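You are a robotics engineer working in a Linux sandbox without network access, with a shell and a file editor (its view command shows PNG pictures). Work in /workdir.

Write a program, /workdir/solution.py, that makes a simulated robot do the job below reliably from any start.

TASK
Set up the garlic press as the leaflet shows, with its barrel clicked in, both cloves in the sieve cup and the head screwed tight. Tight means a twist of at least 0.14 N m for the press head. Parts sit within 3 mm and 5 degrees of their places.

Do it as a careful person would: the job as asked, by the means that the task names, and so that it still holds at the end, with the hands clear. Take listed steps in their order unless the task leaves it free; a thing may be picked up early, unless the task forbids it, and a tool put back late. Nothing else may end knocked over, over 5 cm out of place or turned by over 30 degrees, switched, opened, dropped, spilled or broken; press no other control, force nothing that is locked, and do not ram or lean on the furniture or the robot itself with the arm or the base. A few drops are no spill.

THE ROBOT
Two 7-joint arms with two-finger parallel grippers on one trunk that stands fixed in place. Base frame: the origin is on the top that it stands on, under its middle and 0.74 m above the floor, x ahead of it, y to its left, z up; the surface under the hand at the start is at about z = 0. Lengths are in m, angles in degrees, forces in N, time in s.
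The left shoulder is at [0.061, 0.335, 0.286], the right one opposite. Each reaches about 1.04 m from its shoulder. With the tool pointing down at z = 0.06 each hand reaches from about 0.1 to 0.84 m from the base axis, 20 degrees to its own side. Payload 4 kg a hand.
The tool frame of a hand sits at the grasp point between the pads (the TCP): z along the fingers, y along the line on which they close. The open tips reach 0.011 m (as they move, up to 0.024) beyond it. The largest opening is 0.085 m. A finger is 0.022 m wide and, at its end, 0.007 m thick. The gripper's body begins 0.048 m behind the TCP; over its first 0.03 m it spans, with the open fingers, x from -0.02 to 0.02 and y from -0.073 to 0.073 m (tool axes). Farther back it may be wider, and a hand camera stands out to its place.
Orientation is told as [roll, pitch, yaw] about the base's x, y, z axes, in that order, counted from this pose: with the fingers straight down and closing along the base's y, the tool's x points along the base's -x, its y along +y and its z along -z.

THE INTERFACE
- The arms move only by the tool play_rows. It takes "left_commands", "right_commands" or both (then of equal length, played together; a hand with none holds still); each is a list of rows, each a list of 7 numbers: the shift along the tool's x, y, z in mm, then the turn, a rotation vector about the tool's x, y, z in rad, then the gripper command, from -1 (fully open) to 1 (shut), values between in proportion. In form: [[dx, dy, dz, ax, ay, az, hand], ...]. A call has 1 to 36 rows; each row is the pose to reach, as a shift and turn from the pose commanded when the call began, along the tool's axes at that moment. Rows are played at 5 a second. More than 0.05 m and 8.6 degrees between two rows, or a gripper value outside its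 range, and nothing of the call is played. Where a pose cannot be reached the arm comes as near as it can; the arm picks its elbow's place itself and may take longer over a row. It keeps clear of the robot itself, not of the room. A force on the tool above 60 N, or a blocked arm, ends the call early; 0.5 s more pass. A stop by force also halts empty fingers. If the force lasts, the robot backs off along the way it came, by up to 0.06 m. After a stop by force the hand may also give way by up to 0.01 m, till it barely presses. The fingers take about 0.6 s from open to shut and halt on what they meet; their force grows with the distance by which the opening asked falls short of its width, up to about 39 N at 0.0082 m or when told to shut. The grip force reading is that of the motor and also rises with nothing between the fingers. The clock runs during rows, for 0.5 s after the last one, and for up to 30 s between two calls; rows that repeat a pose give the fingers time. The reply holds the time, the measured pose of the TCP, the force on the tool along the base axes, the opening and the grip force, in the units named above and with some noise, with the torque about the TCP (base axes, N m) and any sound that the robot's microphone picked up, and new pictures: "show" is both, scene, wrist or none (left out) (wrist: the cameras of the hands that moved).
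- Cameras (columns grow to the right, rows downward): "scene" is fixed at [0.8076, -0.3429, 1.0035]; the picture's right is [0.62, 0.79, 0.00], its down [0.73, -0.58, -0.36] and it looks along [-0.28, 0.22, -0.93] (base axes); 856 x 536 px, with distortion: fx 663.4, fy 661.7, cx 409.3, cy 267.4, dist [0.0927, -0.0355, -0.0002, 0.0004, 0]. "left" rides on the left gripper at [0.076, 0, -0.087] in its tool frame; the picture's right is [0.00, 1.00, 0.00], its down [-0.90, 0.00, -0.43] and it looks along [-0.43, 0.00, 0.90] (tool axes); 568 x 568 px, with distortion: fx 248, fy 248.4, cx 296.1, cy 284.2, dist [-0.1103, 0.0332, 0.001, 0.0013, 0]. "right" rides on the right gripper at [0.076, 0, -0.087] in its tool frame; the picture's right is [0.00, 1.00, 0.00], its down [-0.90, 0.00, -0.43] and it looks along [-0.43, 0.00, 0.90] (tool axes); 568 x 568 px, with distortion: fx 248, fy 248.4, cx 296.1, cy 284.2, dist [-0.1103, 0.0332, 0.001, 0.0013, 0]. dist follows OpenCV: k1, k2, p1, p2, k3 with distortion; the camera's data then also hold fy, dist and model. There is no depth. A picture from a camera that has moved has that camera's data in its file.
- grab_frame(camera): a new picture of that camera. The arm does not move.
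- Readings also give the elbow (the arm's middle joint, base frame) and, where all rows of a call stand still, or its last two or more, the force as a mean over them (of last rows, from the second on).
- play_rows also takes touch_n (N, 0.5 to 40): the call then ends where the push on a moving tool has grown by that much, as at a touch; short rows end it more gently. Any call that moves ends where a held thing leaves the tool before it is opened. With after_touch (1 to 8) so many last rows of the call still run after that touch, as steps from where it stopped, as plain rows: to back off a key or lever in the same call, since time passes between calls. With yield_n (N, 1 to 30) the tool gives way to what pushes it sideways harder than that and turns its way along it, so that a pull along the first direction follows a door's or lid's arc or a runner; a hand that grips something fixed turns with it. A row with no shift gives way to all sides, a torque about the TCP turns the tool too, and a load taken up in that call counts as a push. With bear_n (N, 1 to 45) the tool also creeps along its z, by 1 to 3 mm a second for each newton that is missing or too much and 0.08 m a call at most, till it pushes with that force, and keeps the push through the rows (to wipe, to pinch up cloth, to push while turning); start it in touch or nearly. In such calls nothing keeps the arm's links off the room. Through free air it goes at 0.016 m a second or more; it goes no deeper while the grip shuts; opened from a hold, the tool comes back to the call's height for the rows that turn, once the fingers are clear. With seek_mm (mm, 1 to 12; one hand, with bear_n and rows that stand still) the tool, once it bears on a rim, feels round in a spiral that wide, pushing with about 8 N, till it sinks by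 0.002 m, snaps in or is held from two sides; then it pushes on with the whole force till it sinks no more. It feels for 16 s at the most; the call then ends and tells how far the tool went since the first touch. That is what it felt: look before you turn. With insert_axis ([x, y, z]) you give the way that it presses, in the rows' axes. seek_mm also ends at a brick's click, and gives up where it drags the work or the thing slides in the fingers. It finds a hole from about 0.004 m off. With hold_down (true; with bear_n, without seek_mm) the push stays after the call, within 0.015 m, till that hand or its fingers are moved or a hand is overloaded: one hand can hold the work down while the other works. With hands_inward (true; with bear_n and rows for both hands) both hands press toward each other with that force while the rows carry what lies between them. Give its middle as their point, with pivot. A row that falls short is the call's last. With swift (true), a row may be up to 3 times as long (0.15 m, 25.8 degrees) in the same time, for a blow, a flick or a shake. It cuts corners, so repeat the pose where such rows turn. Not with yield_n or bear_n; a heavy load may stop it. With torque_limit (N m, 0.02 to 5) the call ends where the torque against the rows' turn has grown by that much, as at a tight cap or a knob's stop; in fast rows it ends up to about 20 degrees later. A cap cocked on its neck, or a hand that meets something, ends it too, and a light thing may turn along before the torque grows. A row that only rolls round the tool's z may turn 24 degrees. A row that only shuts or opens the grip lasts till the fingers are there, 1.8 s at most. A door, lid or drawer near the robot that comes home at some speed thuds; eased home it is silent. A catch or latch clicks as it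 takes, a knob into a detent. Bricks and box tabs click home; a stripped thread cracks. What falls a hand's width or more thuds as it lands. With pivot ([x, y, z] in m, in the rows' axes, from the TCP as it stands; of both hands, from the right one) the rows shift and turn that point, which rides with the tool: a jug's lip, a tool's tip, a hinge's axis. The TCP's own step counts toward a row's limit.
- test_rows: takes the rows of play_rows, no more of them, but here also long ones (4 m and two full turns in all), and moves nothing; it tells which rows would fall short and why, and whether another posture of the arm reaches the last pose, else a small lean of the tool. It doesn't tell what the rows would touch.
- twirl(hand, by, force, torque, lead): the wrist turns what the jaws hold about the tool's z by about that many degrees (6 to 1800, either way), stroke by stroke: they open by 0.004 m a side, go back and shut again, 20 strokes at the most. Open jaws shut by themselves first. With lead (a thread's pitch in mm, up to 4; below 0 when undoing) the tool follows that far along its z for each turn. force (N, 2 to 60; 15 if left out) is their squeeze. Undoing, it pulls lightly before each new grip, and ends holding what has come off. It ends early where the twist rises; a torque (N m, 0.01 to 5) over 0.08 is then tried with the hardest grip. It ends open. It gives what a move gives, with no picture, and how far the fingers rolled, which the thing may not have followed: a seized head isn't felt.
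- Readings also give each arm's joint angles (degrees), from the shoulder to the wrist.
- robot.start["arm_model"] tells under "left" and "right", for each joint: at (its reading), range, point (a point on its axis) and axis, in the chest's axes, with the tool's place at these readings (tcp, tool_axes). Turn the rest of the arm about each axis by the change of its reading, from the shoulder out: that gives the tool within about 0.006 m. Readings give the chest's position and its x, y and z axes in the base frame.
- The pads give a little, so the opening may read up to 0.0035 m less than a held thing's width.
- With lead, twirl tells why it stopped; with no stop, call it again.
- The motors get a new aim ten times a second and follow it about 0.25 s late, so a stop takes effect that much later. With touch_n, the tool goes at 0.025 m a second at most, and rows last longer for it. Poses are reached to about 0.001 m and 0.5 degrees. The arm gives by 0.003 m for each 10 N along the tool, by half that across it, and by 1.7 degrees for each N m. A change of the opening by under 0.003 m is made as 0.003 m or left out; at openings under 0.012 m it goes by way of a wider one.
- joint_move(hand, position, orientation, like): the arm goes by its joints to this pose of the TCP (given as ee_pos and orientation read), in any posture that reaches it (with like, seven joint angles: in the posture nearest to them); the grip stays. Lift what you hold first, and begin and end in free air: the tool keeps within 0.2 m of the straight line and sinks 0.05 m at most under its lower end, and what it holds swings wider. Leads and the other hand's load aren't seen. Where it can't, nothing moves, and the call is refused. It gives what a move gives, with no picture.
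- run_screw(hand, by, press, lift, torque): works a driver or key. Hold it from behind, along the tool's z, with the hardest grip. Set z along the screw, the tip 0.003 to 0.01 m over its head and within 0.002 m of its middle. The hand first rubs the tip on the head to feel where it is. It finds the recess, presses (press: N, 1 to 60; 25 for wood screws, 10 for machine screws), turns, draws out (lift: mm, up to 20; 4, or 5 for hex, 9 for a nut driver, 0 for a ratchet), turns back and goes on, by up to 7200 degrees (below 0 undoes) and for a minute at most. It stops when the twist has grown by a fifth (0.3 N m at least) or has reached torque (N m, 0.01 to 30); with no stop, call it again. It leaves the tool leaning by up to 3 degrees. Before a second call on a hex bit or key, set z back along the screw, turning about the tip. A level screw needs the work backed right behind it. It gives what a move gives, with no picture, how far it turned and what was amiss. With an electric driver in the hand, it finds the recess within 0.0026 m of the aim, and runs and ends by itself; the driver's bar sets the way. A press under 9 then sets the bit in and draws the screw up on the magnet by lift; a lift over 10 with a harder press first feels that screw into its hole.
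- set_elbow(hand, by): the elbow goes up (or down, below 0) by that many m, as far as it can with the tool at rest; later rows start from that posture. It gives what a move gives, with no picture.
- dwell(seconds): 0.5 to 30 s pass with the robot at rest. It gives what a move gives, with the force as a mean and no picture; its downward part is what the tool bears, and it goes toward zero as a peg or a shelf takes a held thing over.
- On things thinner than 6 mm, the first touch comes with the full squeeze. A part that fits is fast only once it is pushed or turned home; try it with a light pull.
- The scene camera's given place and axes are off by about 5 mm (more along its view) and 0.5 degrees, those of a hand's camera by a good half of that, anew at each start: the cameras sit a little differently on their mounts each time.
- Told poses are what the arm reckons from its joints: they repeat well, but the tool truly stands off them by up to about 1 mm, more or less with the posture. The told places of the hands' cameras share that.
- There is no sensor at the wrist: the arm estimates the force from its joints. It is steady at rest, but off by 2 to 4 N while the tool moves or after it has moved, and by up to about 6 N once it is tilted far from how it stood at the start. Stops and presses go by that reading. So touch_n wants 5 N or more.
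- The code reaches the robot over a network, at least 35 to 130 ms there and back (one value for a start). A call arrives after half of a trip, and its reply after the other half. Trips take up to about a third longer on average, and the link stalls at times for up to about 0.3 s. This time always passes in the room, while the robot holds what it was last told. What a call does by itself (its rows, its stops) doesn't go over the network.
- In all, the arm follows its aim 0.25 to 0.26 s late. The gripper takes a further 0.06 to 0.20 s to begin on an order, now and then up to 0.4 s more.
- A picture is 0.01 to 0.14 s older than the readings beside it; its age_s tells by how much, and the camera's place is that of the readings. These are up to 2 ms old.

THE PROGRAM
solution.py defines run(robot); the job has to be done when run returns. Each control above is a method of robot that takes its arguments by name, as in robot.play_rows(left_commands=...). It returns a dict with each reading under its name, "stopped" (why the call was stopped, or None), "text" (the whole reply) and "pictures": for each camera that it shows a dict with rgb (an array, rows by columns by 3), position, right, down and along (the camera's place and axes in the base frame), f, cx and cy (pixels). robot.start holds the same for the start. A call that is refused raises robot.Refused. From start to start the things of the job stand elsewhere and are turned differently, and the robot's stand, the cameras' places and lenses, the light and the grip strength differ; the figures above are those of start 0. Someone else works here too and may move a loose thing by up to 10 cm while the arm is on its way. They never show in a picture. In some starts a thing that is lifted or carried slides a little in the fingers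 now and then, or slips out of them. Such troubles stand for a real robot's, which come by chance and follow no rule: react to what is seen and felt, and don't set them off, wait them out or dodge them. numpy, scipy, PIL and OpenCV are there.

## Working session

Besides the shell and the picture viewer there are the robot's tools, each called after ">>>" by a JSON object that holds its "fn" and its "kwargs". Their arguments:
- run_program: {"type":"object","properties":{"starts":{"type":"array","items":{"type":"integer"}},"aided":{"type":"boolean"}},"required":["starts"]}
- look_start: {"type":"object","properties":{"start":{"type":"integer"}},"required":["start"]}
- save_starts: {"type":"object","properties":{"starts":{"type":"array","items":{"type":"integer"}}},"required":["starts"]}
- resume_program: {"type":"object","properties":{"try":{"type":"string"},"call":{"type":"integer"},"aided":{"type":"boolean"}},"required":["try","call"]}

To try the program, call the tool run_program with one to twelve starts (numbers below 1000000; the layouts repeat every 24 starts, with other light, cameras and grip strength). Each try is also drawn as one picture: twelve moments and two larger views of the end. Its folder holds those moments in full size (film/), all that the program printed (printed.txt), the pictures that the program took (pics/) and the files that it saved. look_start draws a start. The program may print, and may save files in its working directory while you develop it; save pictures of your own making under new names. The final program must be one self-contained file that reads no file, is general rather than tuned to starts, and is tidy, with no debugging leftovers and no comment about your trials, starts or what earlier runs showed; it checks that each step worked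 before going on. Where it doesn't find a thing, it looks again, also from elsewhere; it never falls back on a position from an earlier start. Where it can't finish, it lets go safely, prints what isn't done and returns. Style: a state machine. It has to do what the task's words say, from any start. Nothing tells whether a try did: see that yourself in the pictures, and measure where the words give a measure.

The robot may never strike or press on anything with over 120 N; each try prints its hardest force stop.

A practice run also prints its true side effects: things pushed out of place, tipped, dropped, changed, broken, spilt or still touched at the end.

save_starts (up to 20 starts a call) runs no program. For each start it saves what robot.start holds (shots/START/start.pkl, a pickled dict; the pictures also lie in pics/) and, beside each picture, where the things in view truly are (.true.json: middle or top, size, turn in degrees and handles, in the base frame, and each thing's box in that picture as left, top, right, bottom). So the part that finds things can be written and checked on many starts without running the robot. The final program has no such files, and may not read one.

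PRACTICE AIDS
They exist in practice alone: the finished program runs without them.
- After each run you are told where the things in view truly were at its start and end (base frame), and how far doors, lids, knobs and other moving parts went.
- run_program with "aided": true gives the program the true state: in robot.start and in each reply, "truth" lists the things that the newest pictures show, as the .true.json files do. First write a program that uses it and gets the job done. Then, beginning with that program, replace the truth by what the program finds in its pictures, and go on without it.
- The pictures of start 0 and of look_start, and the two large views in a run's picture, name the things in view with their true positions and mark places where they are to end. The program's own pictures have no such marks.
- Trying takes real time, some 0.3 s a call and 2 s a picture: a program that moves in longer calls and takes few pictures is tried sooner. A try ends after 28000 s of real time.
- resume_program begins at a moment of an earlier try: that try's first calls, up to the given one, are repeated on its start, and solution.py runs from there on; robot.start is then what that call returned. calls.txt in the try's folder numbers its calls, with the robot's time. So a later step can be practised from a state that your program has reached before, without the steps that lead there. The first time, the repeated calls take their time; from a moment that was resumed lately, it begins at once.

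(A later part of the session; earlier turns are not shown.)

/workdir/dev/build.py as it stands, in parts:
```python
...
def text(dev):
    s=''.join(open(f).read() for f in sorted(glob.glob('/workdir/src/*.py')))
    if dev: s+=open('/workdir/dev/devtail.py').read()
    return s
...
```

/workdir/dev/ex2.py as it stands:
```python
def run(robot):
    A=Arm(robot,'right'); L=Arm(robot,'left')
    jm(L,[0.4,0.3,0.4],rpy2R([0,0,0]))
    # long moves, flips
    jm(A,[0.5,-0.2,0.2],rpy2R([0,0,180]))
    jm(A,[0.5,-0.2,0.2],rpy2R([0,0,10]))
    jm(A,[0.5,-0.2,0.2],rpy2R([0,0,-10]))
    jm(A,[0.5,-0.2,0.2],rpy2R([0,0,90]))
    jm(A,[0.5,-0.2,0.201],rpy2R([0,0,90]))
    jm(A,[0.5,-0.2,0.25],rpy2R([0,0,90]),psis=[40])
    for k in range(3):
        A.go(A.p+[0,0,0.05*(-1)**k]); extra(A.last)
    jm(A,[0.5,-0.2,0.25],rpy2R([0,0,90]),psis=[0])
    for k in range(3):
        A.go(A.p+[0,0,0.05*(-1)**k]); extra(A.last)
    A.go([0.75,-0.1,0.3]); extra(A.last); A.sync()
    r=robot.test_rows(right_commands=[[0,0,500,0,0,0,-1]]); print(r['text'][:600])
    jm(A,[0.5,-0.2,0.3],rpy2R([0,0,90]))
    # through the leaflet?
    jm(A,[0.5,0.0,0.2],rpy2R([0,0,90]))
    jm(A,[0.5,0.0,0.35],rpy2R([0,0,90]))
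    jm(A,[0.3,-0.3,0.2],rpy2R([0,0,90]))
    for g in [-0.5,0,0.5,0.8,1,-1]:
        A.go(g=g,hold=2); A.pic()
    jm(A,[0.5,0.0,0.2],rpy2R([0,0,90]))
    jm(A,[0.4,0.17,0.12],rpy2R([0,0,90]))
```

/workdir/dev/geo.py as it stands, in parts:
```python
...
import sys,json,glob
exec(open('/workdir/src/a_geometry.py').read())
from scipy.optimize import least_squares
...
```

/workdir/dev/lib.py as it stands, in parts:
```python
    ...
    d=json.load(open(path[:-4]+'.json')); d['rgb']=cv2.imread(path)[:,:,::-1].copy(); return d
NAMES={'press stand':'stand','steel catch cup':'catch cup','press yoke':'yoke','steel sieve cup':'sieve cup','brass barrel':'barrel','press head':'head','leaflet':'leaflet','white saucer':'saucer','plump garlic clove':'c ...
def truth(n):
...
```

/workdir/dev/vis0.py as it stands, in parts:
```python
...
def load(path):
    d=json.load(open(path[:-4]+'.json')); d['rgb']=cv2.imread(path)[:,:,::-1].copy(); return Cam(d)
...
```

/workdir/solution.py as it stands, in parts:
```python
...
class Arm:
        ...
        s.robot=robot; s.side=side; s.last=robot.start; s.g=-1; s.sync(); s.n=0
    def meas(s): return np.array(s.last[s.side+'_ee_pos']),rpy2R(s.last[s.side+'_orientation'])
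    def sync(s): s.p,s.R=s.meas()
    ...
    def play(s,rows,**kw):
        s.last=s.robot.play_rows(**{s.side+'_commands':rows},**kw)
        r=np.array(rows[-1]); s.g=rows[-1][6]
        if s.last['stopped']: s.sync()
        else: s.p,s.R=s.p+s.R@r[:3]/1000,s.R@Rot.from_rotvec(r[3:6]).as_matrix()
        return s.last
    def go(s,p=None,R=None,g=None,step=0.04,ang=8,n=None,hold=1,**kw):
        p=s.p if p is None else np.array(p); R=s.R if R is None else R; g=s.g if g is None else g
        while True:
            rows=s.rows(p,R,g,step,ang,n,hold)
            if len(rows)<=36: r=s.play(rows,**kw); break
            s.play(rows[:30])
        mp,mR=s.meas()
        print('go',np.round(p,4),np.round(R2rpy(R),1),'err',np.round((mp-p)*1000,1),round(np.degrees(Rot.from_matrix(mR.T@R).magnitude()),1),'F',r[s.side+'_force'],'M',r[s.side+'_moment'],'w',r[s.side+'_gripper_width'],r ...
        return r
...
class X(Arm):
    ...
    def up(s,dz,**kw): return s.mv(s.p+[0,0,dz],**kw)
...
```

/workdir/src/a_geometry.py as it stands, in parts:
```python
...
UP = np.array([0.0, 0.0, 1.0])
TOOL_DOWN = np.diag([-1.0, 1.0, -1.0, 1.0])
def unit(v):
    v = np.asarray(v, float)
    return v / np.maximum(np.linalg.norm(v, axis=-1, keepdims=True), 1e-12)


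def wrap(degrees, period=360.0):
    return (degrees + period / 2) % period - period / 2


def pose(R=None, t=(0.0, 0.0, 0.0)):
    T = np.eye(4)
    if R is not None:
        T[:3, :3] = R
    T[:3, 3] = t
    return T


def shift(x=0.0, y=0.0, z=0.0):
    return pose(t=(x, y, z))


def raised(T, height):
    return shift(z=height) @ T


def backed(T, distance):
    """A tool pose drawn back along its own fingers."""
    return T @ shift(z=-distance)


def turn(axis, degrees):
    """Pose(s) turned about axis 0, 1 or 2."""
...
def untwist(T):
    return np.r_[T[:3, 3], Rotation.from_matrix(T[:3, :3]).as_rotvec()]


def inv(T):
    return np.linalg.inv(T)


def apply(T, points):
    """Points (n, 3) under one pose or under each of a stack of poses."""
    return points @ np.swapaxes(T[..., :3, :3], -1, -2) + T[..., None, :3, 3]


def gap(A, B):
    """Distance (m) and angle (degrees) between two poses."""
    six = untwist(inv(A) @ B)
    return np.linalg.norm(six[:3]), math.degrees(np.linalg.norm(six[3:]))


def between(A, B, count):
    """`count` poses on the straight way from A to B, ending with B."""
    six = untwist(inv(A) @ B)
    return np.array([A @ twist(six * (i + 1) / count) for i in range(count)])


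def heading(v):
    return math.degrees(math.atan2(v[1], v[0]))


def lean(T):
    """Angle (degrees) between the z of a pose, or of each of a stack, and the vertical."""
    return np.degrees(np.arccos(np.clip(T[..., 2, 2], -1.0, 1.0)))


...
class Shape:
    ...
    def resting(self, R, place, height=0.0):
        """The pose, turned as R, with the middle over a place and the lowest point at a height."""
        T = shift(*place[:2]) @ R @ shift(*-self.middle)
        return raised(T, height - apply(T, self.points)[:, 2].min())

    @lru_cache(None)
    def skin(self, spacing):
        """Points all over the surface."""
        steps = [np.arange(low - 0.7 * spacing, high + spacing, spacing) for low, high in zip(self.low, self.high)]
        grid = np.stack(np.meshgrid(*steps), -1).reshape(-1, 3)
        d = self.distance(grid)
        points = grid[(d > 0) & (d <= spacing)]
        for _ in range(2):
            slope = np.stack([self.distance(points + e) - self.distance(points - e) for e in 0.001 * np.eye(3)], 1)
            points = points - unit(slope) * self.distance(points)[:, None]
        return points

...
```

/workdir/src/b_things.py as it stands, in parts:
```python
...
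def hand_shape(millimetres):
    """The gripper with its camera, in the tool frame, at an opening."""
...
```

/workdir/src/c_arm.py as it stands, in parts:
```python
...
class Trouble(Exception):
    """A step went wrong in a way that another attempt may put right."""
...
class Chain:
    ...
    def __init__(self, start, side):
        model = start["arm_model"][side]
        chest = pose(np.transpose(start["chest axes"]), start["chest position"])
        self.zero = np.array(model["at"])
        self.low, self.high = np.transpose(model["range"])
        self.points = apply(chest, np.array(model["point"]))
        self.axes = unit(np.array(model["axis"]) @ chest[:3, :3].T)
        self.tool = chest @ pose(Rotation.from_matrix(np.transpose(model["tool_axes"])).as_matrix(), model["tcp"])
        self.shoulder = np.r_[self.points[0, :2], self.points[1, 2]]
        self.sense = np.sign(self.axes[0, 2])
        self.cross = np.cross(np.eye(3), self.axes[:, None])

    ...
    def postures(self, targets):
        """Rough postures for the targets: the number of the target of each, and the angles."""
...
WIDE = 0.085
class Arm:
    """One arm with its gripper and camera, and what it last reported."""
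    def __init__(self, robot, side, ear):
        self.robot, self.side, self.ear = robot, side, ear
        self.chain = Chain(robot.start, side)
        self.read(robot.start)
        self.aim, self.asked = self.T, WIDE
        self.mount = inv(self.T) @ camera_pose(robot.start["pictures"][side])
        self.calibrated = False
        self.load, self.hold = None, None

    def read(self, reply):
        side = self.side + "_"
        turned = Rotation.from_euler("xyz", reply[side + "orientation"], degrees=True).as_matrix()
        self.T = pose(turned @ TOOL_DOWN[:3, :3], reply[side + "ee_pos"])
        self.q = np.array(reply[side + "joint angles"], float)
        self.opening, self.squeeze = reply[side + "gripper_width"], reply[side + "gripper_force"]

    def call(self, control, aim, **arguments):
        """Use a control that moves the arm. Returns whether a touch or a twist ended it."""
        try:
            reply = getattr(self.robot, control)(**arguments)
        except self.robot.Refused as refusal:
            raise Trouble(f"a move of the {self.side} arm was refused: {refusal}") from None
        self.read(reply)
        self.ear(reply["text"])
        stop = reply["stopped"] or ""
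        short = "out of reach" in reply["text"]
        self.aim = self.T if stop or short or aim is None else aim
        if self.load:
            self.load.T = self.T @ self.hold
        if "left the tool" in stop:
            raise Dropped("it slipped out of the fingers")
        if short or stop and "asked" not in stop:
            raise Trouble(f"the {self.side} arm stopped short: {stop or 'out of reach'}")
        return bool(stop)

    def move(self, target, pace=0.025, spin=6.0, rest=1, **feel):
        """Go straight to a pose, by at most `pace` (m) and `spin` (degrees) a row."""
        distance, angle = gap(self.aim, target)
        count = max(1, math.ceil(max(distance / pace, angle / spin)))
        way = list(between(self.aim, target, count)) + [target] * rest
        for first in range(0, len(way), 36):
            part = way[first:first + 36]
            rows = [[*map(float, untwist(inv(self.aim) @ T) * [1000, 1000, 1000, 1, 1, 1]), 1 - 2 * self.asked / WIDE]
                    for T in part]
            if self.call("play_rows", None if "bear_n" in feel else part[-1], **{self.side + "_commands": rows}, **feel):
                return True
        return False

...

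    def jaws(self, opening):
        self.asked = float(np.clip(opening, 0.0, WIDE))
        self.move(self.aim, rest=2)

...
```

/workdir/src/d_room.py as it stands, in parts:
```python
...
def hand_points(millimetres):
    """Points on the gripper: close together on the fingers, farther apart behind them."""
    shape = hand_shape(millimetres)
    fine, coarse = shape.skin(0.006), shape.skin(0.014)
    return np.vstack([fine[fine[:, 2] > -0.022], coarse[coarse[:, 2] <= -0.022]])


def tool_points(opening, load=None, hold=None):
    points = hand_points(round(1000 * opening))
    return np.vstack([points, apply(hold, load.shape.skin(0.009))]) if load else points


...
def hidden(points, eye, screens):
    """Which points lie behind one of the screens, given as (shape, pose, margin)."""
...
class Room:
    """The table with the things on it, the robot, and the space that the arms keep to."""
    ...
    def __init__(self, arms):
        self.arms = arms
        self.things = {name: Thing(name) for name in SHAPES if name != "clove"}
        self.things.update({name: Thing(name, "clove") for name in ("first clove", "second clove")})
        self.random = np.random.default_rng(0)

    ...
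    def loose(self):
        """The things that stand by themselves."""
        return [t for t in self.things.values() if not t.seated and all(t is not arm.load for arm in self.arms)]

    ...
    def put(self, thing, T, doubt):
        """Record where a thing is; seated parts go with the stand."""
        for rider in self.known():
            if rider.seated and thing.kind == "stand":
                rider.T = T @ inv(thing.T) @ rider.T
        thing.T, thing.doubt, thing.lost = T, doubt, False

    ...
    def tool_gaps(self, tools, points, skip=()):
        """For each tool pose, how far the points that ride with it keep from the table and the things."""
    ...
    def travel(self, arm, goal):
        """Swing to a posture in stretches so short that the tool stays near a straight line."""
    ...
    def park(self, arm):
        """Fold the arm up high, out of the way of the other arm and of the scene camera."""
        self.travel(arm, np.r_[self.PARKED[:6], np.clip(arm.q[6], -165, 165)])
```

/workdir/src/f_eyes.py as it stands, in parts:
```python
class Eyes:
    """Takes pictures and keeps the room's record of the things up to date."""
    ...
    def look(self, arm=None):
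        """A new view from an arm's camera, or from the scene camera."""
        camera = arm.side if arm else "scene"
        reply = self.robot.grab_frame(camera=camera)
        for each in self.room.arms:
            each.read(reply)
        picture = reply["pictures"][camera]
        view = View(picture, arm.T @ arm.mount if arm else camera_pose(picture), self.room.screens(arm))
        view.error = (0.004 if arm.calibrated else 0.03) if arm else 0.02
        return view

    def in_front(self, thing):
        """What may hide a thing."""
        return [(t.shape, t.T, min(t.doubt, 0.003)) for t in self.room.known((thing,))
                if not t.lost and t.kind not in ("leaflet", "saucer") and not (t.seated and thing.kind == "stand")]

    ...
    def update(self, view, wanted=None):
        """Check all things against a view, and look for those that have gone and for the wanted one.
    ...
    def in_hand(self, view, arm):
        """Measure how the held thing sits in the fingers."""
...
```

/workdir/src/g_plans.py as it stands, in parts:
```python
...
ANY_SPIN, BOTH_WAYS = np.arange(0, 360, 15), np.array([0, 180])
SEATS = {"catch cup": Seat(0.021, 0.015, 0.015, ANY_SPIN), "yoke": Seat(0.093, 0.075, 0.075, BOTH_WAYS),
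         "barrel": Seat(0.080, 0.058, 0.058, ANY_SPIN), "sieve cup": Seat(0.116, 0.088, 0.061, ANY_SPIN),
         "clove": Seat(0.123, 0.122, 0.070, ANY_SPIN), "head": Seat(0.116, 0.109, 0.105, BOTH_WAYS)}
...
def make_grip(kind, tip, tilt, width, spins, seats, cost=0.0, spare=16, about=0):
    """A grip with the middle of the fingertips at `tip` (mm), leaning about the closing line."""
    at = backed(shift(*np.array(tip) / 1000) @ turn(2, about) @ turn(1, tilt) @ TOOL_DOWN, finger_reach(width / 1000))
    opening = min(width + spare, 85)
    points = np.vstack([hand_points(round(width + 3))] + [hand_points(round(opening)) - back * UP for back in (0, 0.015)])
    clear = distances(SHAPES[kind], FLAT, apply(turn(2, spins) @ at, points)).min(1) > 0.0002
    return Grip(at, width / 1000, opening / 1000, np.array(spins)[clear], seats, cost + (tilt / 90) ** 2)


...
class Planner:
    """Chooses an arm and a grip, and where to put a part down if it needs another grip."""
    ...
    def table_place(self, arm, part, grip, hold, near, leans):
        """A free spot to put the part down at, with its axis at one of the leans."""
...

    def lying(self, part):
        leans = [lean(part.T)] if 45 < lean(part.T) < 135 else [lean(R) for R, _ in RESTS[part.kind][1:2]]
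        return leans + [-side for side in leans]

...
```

```bash
cd /workdir; python - <<'E'
p='/workdir/src/a_geometry.py'; s=open(p).read()
s=s.replace('''    def skin(self, spacing):
        """Points all over the surface."""
        steps = [np.arange(low - 0.7 * spacing, high + spacing, spacing) for low, high in zip(self.low, self.high)]
        grid = np.stack(np.meshgrid(*steps), -1).reshape(-1, 3)
        d = self.distance(grid)
        points = grid[(d > 0) & (d <= spacing)]
        for _ in range(2):
            slope = np.stack([self.distance(points + e) - self.distance(points - e) for e in 0.001 * np.eye(3)], 1)
            points = points - unit(slope) * self.distance(points)[:, None]
        return points''','''    def skin(self, spacing, off=0.0):
        """Points all over the surface, or that far off it."""
        steps = [np.arange(low - 0.7 * spacing, high + spacing, spacing) for low, high in zip(self.low, self.high)]
        grid = np.stack(np.meshgrid(*steps), -1).reshape(-1, 3)
        d = self.distance(grid)
        points = grid[(d > 0) & (d <= spacing)]
        for _ in range(2):
            slope = np.stack([self.distance(points + e) - self.distance(points - e) for e in 0.001 * np.eye(3)], 1)
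            points = points - unit(slope) * (self.distance(points)[:, None] - off)
        return points''')
open(p,'w').write(s)
p='/workdir/src/d_room.py'; s=open(p).read()
s=s.replace('''    """Points on the gripper: close together on the fingers, farther apart behind them."""
    shape = hand_shape(millimetres)
    fine, coarse = shape.skin(0.006), shape.skin(0.014)
    return np.vstack([fine[fine[:, 2] > -0.022], coarse[coarse[:, 2] <= -0.022]])''','''    """Points on the gripper: close together on the fingers, farther apart and standing off behind them."""
    fine, middle, coarse = (hand_shape(millimetres).skin(*how) for how in ((0.006,), (0.01,), (0.015, 0.005)))
    return np.vstack([fine[fine[:, 2] > -0.02], middle[np.abs(middle[:, 2] + 0.043) < 0.023], coarse[coarse[:, 2] < -0.064]])''')
open(p,'w').write(s)
p='/workdir/src/g_plans.py'; s=open(p).read()
s=s.replace("seats, cost + (tilt / 90) ** 2)","seats, cost + 0.5 * bool(tilt) + (tilt / 90) ** 2)")
s=s.replace('''    def lying(self, part):''','''    def outlook(self, arm, point, distance, unlike=()):
        """A posture in which the arm's camera sees a point from about that far and from well
        above, with the hand turned unlike in the given poses; and its cost."""
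        room, points = self.room, tool_points(arm.opening)
        turns = np.array([turn(2, yaw) @ turn(1, pitch) @ TOOL_DOWN
                          for yaw in ANY_SPIN for pitch in (-10, 5, -25, 20, -40, 35, 50, 65)])
        sight = turn(1, -12)[:3, 2]
        tools = np.vstack([shift(*point) @ turns @ shift(*(-far * sight - arm.mount[:3, 3]))
                           for far in (distance, distance + 0.06)])
        eyes = (tools @ arm.mount)[:, :3, 3]
        costs = 8 * (1 - unit(eyes - point)[:, 2]) + np.repeat([0, 1], len(turns))
        for T in unlike:
            costs += 6 * np.maximum(0, tools[:, :3, 1] @ T[:3, 1])
        screens = [(shape, T, 0.03) for shape, T, _ in room.screens()[:-2]]
        good = np.flatnonzero(room.tool_gaps(tools, points) > 0.025)
        for cost, number, q in room.postures(arm, tools[good], arm.q, costs[good]):
            if not hidden(point[None], eyes[good[number]], screens)[0]:
                return cost, q
        return np.inf, None

    def lying(self, part):''')
open(p,'w').write(s)

p='/workdir/src/c_arm.py'; s=open(p).read()
a=s.index("    def move(self, target"); b=s.index("    def jaws(")
s=s[:a]+'''    def play(self, way, **feel):
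        """Go through poses, one a row. Returns whether a touch or a twist ended the move."""
        for first in range(0, len(way), 36):
            part = way[first:first + 36]
            rows = [[*map(float, untwist(inv(self.aim) @ T) * [1000, 1000, 1000, 1, 1, 1]), 1 - 2 * self.asked / WIDE]
                    for T in part]
            if self.call("play_rows", None if "bear_n" in feel else part[-1], **{self.side + "_commands": rows}, **feel):
                return True
        return False

    def move(self, target, pace=0.02, **feel):
        """Go straight to a pose by at most `pace` a row, making up for what the arm fell short by so far."""
        if gap(self.aim, self.T)[0] < 0.002:
            target = self.aim @ inv(self.T) @ target
        distance, angle = gap(self.aim, target)
        return self.play([*between(self.aim, target, max(1, math.ceil(max(distance / pace, angle / 6)))), target], **feel)

    def settle(self, target):
        """Go to a pose in free air, as closely as can be."""
        for _ in range(3):
            distance, angle = gap(self.T, target)
            if distance > 0.0003 or angle > 0.3:
                self.move(target)

'''+s[b:]
s=s.replace("        self.move(self.aim, rest=2)","        self.play([self.aim] * 3)")
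open(p,'w').write(s)
E
cat > src/h_job.py <<'E'


# ----------------------------------------------------------------------------
# The job
# ----------------------------------------------------------------------------

State = Enum("State", "SURVEY NEXT SEARCH INSPECT PLAN APPROACH GRASP CARRY SET_DOWN FIT RELEASE CHECK RECOVER FINISH DONE")

ORDER = ("catch cup", "yoke", "barrel", "sieve cup", "first clove", "second clove", "head")


class Job:
    """Takes the parts to the stand in the leaflet's order. Each state's method returns the next state."""

    PATIENCE = 10       # troubles with one part before it is given up

    def __init__(self, robot):
        self.robot = robot
        self.arms = [Arm(robot, side, self.listen) for side in ("left", "right")]
        self.room = Room(self.arms)
        self.eyes, self.planner = Eyes(robot, self.room), Planner(self.room)
        self.things, self.stand = self.room.things, self.room.things["stand"]
        self.arm = None         # the arm that is out; the other is parked
        self.part = self.pick = self.place = None
        self.clicked = self.tight = False
        self.troubles, self.last_trouble = Counter(), None

    def run(self):
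        state = State.SURVEY
        while state is not State.DONE:
            try:
                state = getattr(self, state.name.lower())()
            except Trouble as trouble:
                self.last_trouble = trouble
                self.troubles[self.part] += 1
                if isinstance(trouble, Dropped):
                    self.part.lost, self.arm.load = True, None
                if state is State.FINISH:
                    break
                state = State.RECOVER if self.troubles[self.part] <= self.PATIENCE else State.FINISH
        self.report()

    def listen(self, text):
        for line in text.splitlines():
            if "heard" in line and ("snap" in line or "pop" in line):
                self.clicked = line.rfind("snap") > line.rfind("pop")

    def report(self):
        left = [f"the {name} is not in place" for name in ORDER if not self.things[name].seated]
        left += ["the barrel is not clicked in"] * (not self.clicked) + ["the head is not tight"] * (not self.tight)
        print(f"Not done: {'; '.join(left)}. Last trouble: {self.last_trouble}" if left else "The garlic press is set up.")

    # -- getting about and looking ---------------------------------------------

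    def use(self, arm):
        """Bring an arm out (None: neither), with the other one parked."""
        if self.arm and self.arm is not arm:
            self.room.park(self.arm)
        self.arm = arm

    def switching(self):
        """What it costs to go on with each arm."""
        return {arm: 1.0 * (arm is not self.arm) + 1.5 * (not arm.calibrated) for arm in self.arms}

    def look_at(self, point, distance, arms=None, unlike=()):
        """Bring a hand's camera over a point and take a view."""
        choices = [(*self.planner.outlook(arm, point, distance, unlike), arm) for arm in arms or self.arms]
        _, q, arm = min(choices, key=lambda choice: choice[0] + self.switching()[choice[2]])
        if q is None:
            raise Trouble("no camera can be brought there")
        self.use(arm)
        self.room.travel(arm, q)
        return self.eyes.look(arm)

    def calibrate(self, arm):
        """Look at the stand from four sides, to learn how the arm's camera sits."""
        views, poses = [], []
        for distance in (0.3, 0.2, 0.26, 0.2):
            views.append(self.look_at(self.stand.T[:3, 3], distance, [arm], poses))
            poses.append(arm.T)
            if len(views) == 1 and self.stand not in self.eyes.update(views[0]):
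                raise Trouble("the stand isn't where it was")
        self.eyes.calibrate(arm, views)

    def outlooks(self, thing):
        """Views in which to look for a thing: from where the cameras are, then from all over the table."""
        if self.arm:
            yield self.eyes.look(self.arm)
        self.use(None)
        yield self.eyes.look()
        last = self.stand.middle() if thing.T is None and self.stand.T is not None else \
            np.array([0.3, 0, 0]) if thing.T is None else thing.middle()
        places = [np.array([x, y, 0]) for x in (0.1, 0.35, 0.6, 0.85) for y in (-0.35, -0.1, 0.15, 0.35)]
        places.sort(key=lambda place: np.linalg.norm(place - last))
        for place in [last * [1, 1, 0]] + places:
            try:
                yield self.look_at(place, 0.36)
            except Trouble:
                continue

    # -- states ----------------------------------------------------------------

    def survey(self):
        """Raise and park both arms, and see where things are."""
        for arm in self.arms:
            arm.move(raised(arm.T, max(0.0, 0.36 - arm.T[2, 3])), pace=0.03)
        self.eyes.search(self.eyes.look(), [self.things["leaflet"]])
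        for arm in self.arms:
            self.room.park(arm)
        self.eyes.search(self.eyes.look(), [thing for thing in self.things.values() if thing.lost])
        return State.NEXT

    def next(self):
        self.part = next((self.things[name] for name in ORDER if not self.things[name].seated), None)
        if self.part is None:
            return State.FINISH
        if any(thing.lost for thing in (self.things["leaflet"], self.stand, self.part)):
            return State.SEARCH
        return State.INSPECT if self.part.doubt > 0.004 else State.PLAN

    def search(self):
        thing = next(thing for thing in (self.things["leaflet"], self.stand, self.part) if thing.lost)
        for view in self.outlooks(thing):
            self.eyes.update(view)
            self.eyes.search(view, [t for t in self.room.loose() if t.lost])
            if not thing.lost:
                return State.NEXT
        self.troubles[self.part] += self.PATIENCE // 3
        raise Trouble(f"the {thing.name} wasn't found")

    def inspect(self):
        """Have a closer look at the part and at what stands round it."""
        point = self.part.middle()
        costs = {arm: self.planner.outlook(arm, point, 0.24)[0] + extra for arm, extra in self.switching().items()}
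        arm = min(costs, key=costs.get)
        if not arm.calibrated:
            self.calibrate(arm)
        elif self.part not in self.eyes.update(self.look_at(point, 0.24, [arm])):
            self.part.lost = True
            raise Trouble(f"the {self.part.name} isn't where it was")
        return State.NEXT

    def plan(self):
        self.pick, self.place = self.planner.plan(self.part, self.switching())
        if not self.pick.arm.calibrated:
            self.calibrate(self.pick.arm)
            return State.NEXT
        self.use(self.pick.arm)
        return State.APPROACH

    def approach(self):
        """Close in on the part, looking again till it is seen to stay where it is."""
        arm, part, pick = self.arm, self.part, self.pick
        planned = part.T
        self.room.travel(arm, pick.hover)
        arm.jaws(pick.grip.opening)
        for back in (Planner.APPROACH, 0.04, 0.04, 0.04):
            before = part.T
            arm.move(backed(part.T @ inv(pick.hold), back))
            if part not in self.eyes.update(self.eyes.look(arm)):
                raise Trouble(f"the {part.name} isn't seen before the hand")
            distance, angle = gap(planned, part.T)
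            way = between(arm.T, part.T @ inv(pick.hold), 5)
            if distance > 0.012 or angle > 12 or self.room.tool_gaps(way, tool_points(pick.grip.opening), (part,)).min() < -0.001:
                raise Trouble(f"the {part.name} or a neighbour has moved")
            if back < Planner.APPROACH and gap(before, part.T)[0] < 0.0015:
                return State.GRASP
        raise Trouble(f"the {part.name} doesn't stay put")

    def grasp(self):
        arm, part, grip = self.arm, self.part, self.pick.grip
        target = part.T @ inv(self.pick.hold)
        self.planner.failed.append(target)
        arm.settle(backed(target, 0.035))
        if arm.move(target, touch_n=9) and gap(arm.T, target)[0] > 0.002:
            raise Trouble(f"the fingers met something before they reached the {part.name}")
        if part.kind == "clove":
            self.pinch()
        else:
            arm.jaws(0.0)
            if abs(arm.opening - grip.width + 0.0005) > 0.003:
                raise Trouble(f"the fingers didn't close on the {part.name} as they should")
        self.planner.failed.pop()
        arm.load, arm.hold = part, self.pick.hold
        arm.move(raised(arm.T, Planner.LIFT), pace=0.012)
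        return State.CARRY

    def pinch(self):
        """Take a clove with the least squeeze that holds it."""
        arm = self.arm
        for opening in (0.0133, 0.0123, 0.0113):
            arm.jaws(opening)
            if arm.squeeze > 1.5:
                return
            arm.jaws(self.pick.grip.opening)
        raise Trouble("there is no clove between the fingers")

    def carry(self):
        self.room.travel(self.arm, self.place.hover)
        return State.FIT if self.place.seats else State.SET_DOWN

    def set_down(self):
        """Put the part on the table, to take it again with a better grip."""
        arm, part = self.arm, self.part
        view = self.eyes.look(arm)
        self.eyes.in_hand(view, arm)
        self.eyes.update(view)
        target = part.shape.resting(pose(self.place.target[:3, :3]), apply(self.place.target, part.shape.middle[None])[0])
        arm.move(raised(target, 0.012) @ inv(arm.hold))
        arm.move(raised(target, -0.002) @ inv(arm.hold), pace=0.004, touch_n=6)
        return State.RELEASE

    def fit(self):
        {"barrel": self.fit_barrel, "head": self.fit_head, "clove": self.line_up}.get(self.part.kind, self.fit_plain)()
        return State.RELEASE

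    def release(self):
        arm, part = self.arm, self.part
        arm.load = None
        arm.jaws(self.pick.grip.opening)
        arm.move(backed(arm.T, 0.06))
        if self.place.seats:
            return State.CHECK
        self.room.put(part, part.shape.resting(pose(self.place.target[:3, :3]), part.middle()), 0.005)
        self.eyes.update(self.eyes.look(arm))
        return State.NEXT

    def check(self):
        """See that the part sits where it should."""
        part = self.part
        home = self.seat(SEATS[part.kind].home)
        self.arm.jaws(WIDE)
        view = self.look_at(home[:3, 3], 0.19, [self.arm])
        self.room.put(part, home, 0.0)
        part.seated = True
        self.eyes.update(view)
        self.eyes.check(view, part)
        return State.NEXT

    def recover(self):
        """After a trouble: put down what is held, or back off with open fingers."""
        arm = self.arm
        if arm is None:
            return State.NEXT if self.part else State.SURVEY
        if arm.load:
            arm.move(raised(arm.T, 0.03))
            self.place = self.planner.table_place(arm, self.part, self.pick.grip, arm.hold, arm.q,
                                                  [0] + self.planner.lying(self.part))
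            if self.place is None:
                raise Trouble(f"there is no room to put the {self.part.name} down")
            return State.CARRY
        if self.pick:
            arm.jaws(max(self.pick.grip.opening, arm.opening))
        for _ in range(3):
            if self.room.tool_gaps(arm.T[None], tool_points(arm.opening))[0] < 0.03:
                arm.move(backed(arm.T, 0.03))
        return State.NEXT

    def finish(self):
        """Leave the hands empty and clear."""
        arm = self.arm
        if arm and arm.load:
            arm.move(raised(arm.T, -apply(arm.load.T, arm.load.shape.points)[:, 2].min()), touch_n=6)
            arm.load = None
            arm.jaws(self.pick.grip.opening)
            arm.move(backed(arm.T, 0.06))
        self.use(None)
        return State.DONE

    # -- putting the parts in ----------------------------------------------------

    def seat(self, height):
        """The part's pose at a height on the axis of what takes it, turned about as it is now."""
        below = {"barrel": "yoke", "sieve cup": "barrel", "clove": "barrel", "head": "barrel"}.get(self.part.kind, "stand")
        base = self.things[below]
        top = apply(inv(self.stand.T) @ base.T, base.shape.high[None] * UP)[0]
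        spin = heading((inv(self.stand.T) @ self.part.T)[:3, 0])
        spin -= wrap(spin, 180) if self.part.kind == "yoke" or self.part.kind == "head" and not self.tight else 0
        return self.stand.T @ shift(top[0], top[1], height) @ turn(2, spin)

    def line_up(self):
        """Bring the held part just over its seat, going by pictures of both."""
        arm, seat = self.arm, SEATS[self.part.kind]
        for rise in (None, 0.005, 0.005, 0.005):
            if rise:
                arm.settle(self.seat(seat.entry + rise) @ inv(arm.hold))
            view = self.eyes.look(arm)
            self.eyes.in_hand(view, arm)
            if self.stand not in self.eyes.update(view):
                raise Trouble("the stand isn't seen under the hand")
            target = self.seat(seat.entry + 0.005)
            if rise and gap(self.part.T, target)[0] < 0.001:
                break
        arm.settle(target @ inv(arm.hold))

    def height(self):
        return (inv(self.stand.T) @ self.part.T)[2, 3]

    def lower(self, height, force):
        """Lower the held part till it is at a height or meets that force. Returns its height."""
        self.arm.move(raised(self.arm.T, height - self.height()), pace=0.004, touch_n=force)
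        return self.height()

    def enter(self, aim, enough):
        """Lower the held part into its seat toward a height, till it gets at least as low as `enough`."""
        arm = self.arm
        for attempt in range(3):
            self.line_up()
            if self.lower(aim, 8) < enough:
                return
            if attempt:
                arm.play([arm.aim] * 2, bear_n=10, seek_mm=3, insert_axis=(-arm.T[2, :3]).tolist())
                if self.lower(aim, 8) < enough:
                    return
            arm.move(raised(arm.T, SEATS[self.part.kind].entry + 0.012 - self.height()))
        raise Trouble(f"the {self.part.name} won't go in")

    def fit_plain(self):
        seat = SEATS[self.part.kind]
        self.enter(seat.release - 0.002 * (seat.release == seat.home), seat.release + 0.003)

    def spin(self, degrees, sink=0.0, pace=3.0, **feel):
        """Turn the held part clockwise about the press's axis."""
        axis = shift(*self.part.T[:3, 3]) @ pose(self.stand.T[:3, :3])
        shares = np.linspace(0, 1, 1 + math.ceil(abs(degrees) / pace))[1:]
        way = [axis @ shift(z=-sink * s) @ turn(2, -degrees * s) @ inv(axis) @ self.arm.aim for s in shares]
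        return self.arm.play(way + way[-1:], **feel)

    def fit_barrel(self):
        """Turn the barrel on the yoke till its hexagon drops in, then press till it clicks."""
        arm, shoulder = self.arm, 0.070
        self.enter(shoulder - 0.005, shoulder + 0.004)
        step, start = -3 * np.sign(arm.q[6]), self.height()
        for _ in range(24):
            if self.height() < min(shoulder - 0.003, start):
                break
            if self.height() < start - 0.001 or self.height() < shoulder - 0.003:
                self.lower(shoulder - 0.006, 8)
            else:
                self.spin(step)
        else:
            raise Trouble("the barrel's hexagon doesn't drop in")
        self.lower(SEATS["barrel"].home, 15)
        for force in (32, 45):
            if not self.clicked:
                arm.play([arm.aim] * 6, bear_n=force)
        if not self.clicked:
            raise Trouble("the barrel doesn't click in")

    def fit_head(self):
        """Set the head on the barrel's neck and screw it down, half a turn at a time."""
        arm, seat = self.arm, SEATS["head"]
        self.enter(seat.release - 0.002, seat.release + 0.003)
        for _ in range(9):
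            stroke = min(165 - arm.q[6], 330)
            if self.spin(stroke, stroke / 360 * 0.002, 12, torque_limit=0.45):
                self.tight = True
                return
            self.regrip()
        raise Trouble("the head doesn't get tight")

    def regrip(self):
        """Let go of the head, turn the wrist back over its handle by half a turn and take it again."""
        arm = self.arm
        arm.load, start = None, arm.T
        arm.jaws(WIDE)
        arm.move(raised(start, 0.014))
        self.spin(-180, pace=20)
        arm.move(raised(arm.T, start[2, 3] - arm.T[2, 3]), touch_n=9)
        arm.jaws(0.0)
        arm.load, arm.hold = self.part, inv(arm.T) @ self.part.T


def run(robot):
    Job(robot).run()
E
cat >> src/f_eyes.py <<'E'

    def check(self, view, part):
        """Measure a part that should now be seated."""
        if part.kind in ("clove", "sieve cup"):
            return
        found = fit([view], [(part.shape, FLAT)], part.T, np.array([0.002, 0.002, 0.002, 0.02, 0.02, 0.03]), screens=self.in_front(part))[0]
        part.T = raised(found.T, part.T[2, 3] - found.T[2, 3])
E
cat > dev/devtail.py <<'E'


# ======== development only ========
import pickle as _pickle, time as _time, traceback as _tb
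_LOG = open("log.txt", "w")
_CALLS = []
_S = dict(n=0, t=0.0, job=None, truth={})
np.set_printoptions(precision=4, suppress=True, linewidth=200)
def _log(*a):
    print(f"[{_S['n']:3d} {_S['t']:6.1f}]", *a, file=_LOG, flush=True)
def _p(T):
    return f"({1000*T[0,3]:.1f},{1000*T[1,3]:.1f},{1000*T[2,3]:.1f}) lean{lean(T):.1f} yaw{heading(T[:3,0]):.1f}"
_NAMES={'press stand':'stand','steel catch cup':'catch cup','press yoke':'yoke','steel sieve cup':'sieve cup','brass barrel':'barrel','press head':'head','leaflet':'leaflet','white saucer':'saucer','plump garlic clove':'clove'}
def _err(thing, T=None):
    T = thing.T if T is None else T
    c = apply(T, thing.shape.middle[None])[0]
    ts = [t for t in _S['truth'] if _NAMES.get(t['name']) == thing.kind]
    if not ts: return ''
    t = min(ts, key=lambda t: np.linalg.norm(c - t['centre']))
    return f"  ERR{np.round(1000*(c-t['centre']),1)} true tilt{t['tilt']} yaw{t['yaw']}"
class _Robot:
    def __init__(s, robot):
        s.r, s.start, s.Refused = robot, robot.start, robot.Refused
        _CALLS.append(('start', {}, s.strip(robot.start)))
    def strip(s, r):
        r = dict(r); r['pictures'] = {k: {a: b for a, b in v.items() if a != 'rgb'} for k, v in r.get('pictures', {}).items()}
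        return r
    def __getattr__(s, name):
        def f(**kw):
            try: r = getattr(s.r, name)(**kw)
            except s.Refused as e:
                _CALLS.append((name, kw, str(e))); _log('   REFUSED', name, e); raise
            _S['n'] += 1; _S['t'] = r['t']; _CALLS.append((name, kw, s.strip(r)))
            if name == 'grab_frame':
                _S['truth'] = r.get('truth', []); _log('   pic', kw['camera'])
            else:
                side = kw.get('hand') or ('left' if 'left_commands' in kw else 'right')
                more = {k: v for k, v in kw.items() if k not in ('left_commands', 'right_commands', 'hand', 'position', 'orientation', 'like')}
                heard = [l for l in r['text'].splitlines() if 'heard' in l or 'out of reach' in l or name == 'twirl' and not l.startswith(('left', 'right', 'chest', 't:'))]
                _log('   ', name[:5], side[0], len(kw.get(side + '_commands', [])), more or '', np.round(np.array(r[side + '_ee_pos']) * 1000, 1).tolist(), r[side + '_orientation'], 'F', r[side + '_force'], 'Mz', r[side + '_moment'][2],
                     'w', r[side + '_gripper_width'], r[side + '_gripper_force'], 'q7', r[side + '_joint angles'][6], (r['stopped'] or '')[:60], *heard)
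            return r
        return f
def _wrap(cls, name, after=None, before=None):
    old = getattr(cls, name)
    def f(self, *a, **k):
        b = before(self, *a, **k) if before else None
        r = old(self, *a, **k)
        if after: after(self, r, b, *a, **k)
        return r
    setattr(cls, name, f)
def _state(name):
    old = getattr(Job, name)
    def f(self):
        _log('STATE', name.upper(), self.part.name if self.part else '')
        try: return old(self)
        except Trouble as t:
            _log('TROUBLE', name, repr(t)); print(f"{_S['n']}:{name}: {t}"); raise
    setattr(Job, name, f)
for _s in State:
    if _s is not State.DONE: _state(_s.name.lower())
_old_fit = fit
def fit(views, parts, T, *a, **k):
    r = _old_fit(views, parts, T, *a, **k); _S['fit'] = r[0]; _S.setdefault('fits', []).append(r[0]); return r
def _f(f): return f"m{f.match:.2f} s{f.seen:.2f} M{f.merit:.1f}"
def _clear(*a, **k): _S['fits'] = []
_wrap(Eyes, 'follow', lambda s, r, b, v, t: _S['fits'] and (r is not None or t is _S['job'].part or t.kind == 'stand') and _log('      follow', t.name, r, _f(_S['fit']), _p(_S['fit'].T), f'd{1000*t.doubt:.1f}', _err(t, _S['fit'].T)), _clear)
_wrap(Eyes, 'search', lambda s, r, b, v, w, *a: [_log('      search', t.name, 'LOST' if t.lost else _p(t.T) + _err(t)) for t in w])
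_wrap(Eyes, 'in_hand', lambda s, r, b, v, arm: _log('      in_hand', [_f(f) for f in _S['fits']], 'vs nominal', np.round(untwist(arm.hold @ inv(_S['job'].pick.hold)) * [1000, 1000, 1000, 57.3, 57.3, 57.3], 1), _p(arm.load.T), _err(arm.load)), _clear)
_wrap(Eyes, 'calibrate', lambda s, r, b, arm, v: _log('      calibrated', np.round(untwist(inv(b) @ arm.mount) * [1000, 1000, 1000, 57.3, 57.3, 57.3], 2), _f(_S['fits'][0])), lambda s, arm, v: (_clear(), arm.mount)[1])
_wrap(Eyes, 'check', lambda s, r, b, v, t: _log('      check', t.name, r, [_f(f) + ' ' + _p(inv(s.room.things['stand'].T) @ f.T) for f in _S['fits']], _err(t)), _clear)
_wrap(Planner, 'plan', lambda s, r, b, part, e: _log('      plan', r[0].arm.side, f"w{1000*r[0].grip.width:.0f} a{180-lean(r[0].grip.at):.0f} tilt{180-lean(part.T@inv(r[0].hold)):.0f} c{r[0].cost:.1f}+{r[1].cost:.1f}", 'SEAT' if r[1].seats else 'STAGE', _p(r[1].target)))
def run(robot):
    t0 = _time.process_time(); w0 = _time.time()
    try:
        _S['job'] = Job(_Robot(robot)); _S['job'].run()
    except Exception:
        _log(_tb.format_exc()); print(_tb.format_exc()[-1200:])
    finally:
        _pickle.dump(_CALLS, open('calls.pkl', 'wb'))
        print(f"calls {_S['n']} robot {_S['t']:.0f}s cpu {_time.process_time()-t0:.0f}s wall {_time.time()-w0:.0f}s")
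E
python dev/build.py; python -c "import ast;ast.parse(open('solution.py').read())"; wc solution.py; cd dev; python t_plan.py 15 10
```

```text
 1838 11187 93339 solution.py
catch cup 24 576 5 0.6
yoke 32 64 5 1.7
barrel 24 576 1 2.9
sieve cup 24 576 7 3.4
clove 45 72 45 3.9
head 23 482 1 5.3
15 catch cup    l w53 a0 tilt0 c0.7+0.5 SEAT 1.0s
15 yoke         l w72 a15 tilt15 c2.4+1.0 SEAT 0.6s
15 barrel       r w47 a0 tilt0 c0.7+1.2 SEAT 0.5s
15 sieve cup    r w40 a0 tilt0 c0.6+1.1 SEAT 0.6s
15 first clove  r w14 a0 tilt0 c3.6+0.6 SEAT 0.7s
15 second clove r w14 a0 tilt0 c2.3+0.8 SEAT 0.5s
15 head         r w25 a90 tilt0 c2.3+1.1 (0.58,-0.21) lean90 1.5s -> r w25 a75 tilt15 c2.0+0.7 (0.58,-0.21) lean90 1.6s -> r w25 a75 tilt15 c2.0+0.7 (0.58,-0.21) lean90 1.8s -> r w25 a75 tilt15 c2.0+0.7 (0.58,-0.21) lean90 1.8s
10 catch cup    r w53 a0 tilt0 c0.9+0.9 (0.30,0.08) lean0 2.0s -> r w53 a0 tilt0 c0.9+0.8 (0.30,0.08) lean0 1.6s -> r w53 a0 tilt0 c0.9+0.8 (0.30,0.08) lean0 1.7s -> r w53 a0 tilt0 c0.9+0.8 (0.30,0.08) lean0 1.7s
10 yoke         r w72 a0 tilt0 c1.8+2.7 (0.32,-0.02) lean0 2.0s -> r w72 a0 tilt0 c1.8+2.6 (0.32,-0.02) lean0 1.7s -> r w72 a0 tilt0 c1.8+2.6 (0.32,-0.02) lean0 1.6s -> r w72 a0 tilt0 c1.8+2.6 (0.32,-0.02) lean0 1.7s
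10 barrel       r w47 a15 tilt15 c1.4+1.0 (0.26,-0.16) lean0 1.1s -> r w47 a15 tilt15 c1.4+0.9 (0.26,-0.16) lean0 1.7s -> r w47 a15 tilt15 c1.4+0.9 (0.26,-0.16) lean0 1.8s -> r w47 a15 tilt15 c1.4+0.9 (0.26,-0.16) lean0 1.8s
10 sieve cup    r w40 a0 tilt0 c1.1+1.7 SEAT 0.4s
10 first clove  r w14 a15 tilt15 c3.9+1.8 SEAT 0.5s
10 second clove r w14 a0 tilt0 c2.2+1.3 SEAT 0.5s
10 head         l w25 a75 tilt15 c2.6+1.3 (0.17,-0.23) lean90 2.0s -> l w25 a45 tilt45 c3.4+2.1 (0.18,-0.20) lean0 1.1s -> l w25 a45 tilt45 c2.9+1.2 (0.18,-0.20) lean0 0.5s -> l w25 a45 tilt45 c2.9+1.2 (0.18,-0.20) lean0 0.5s
```

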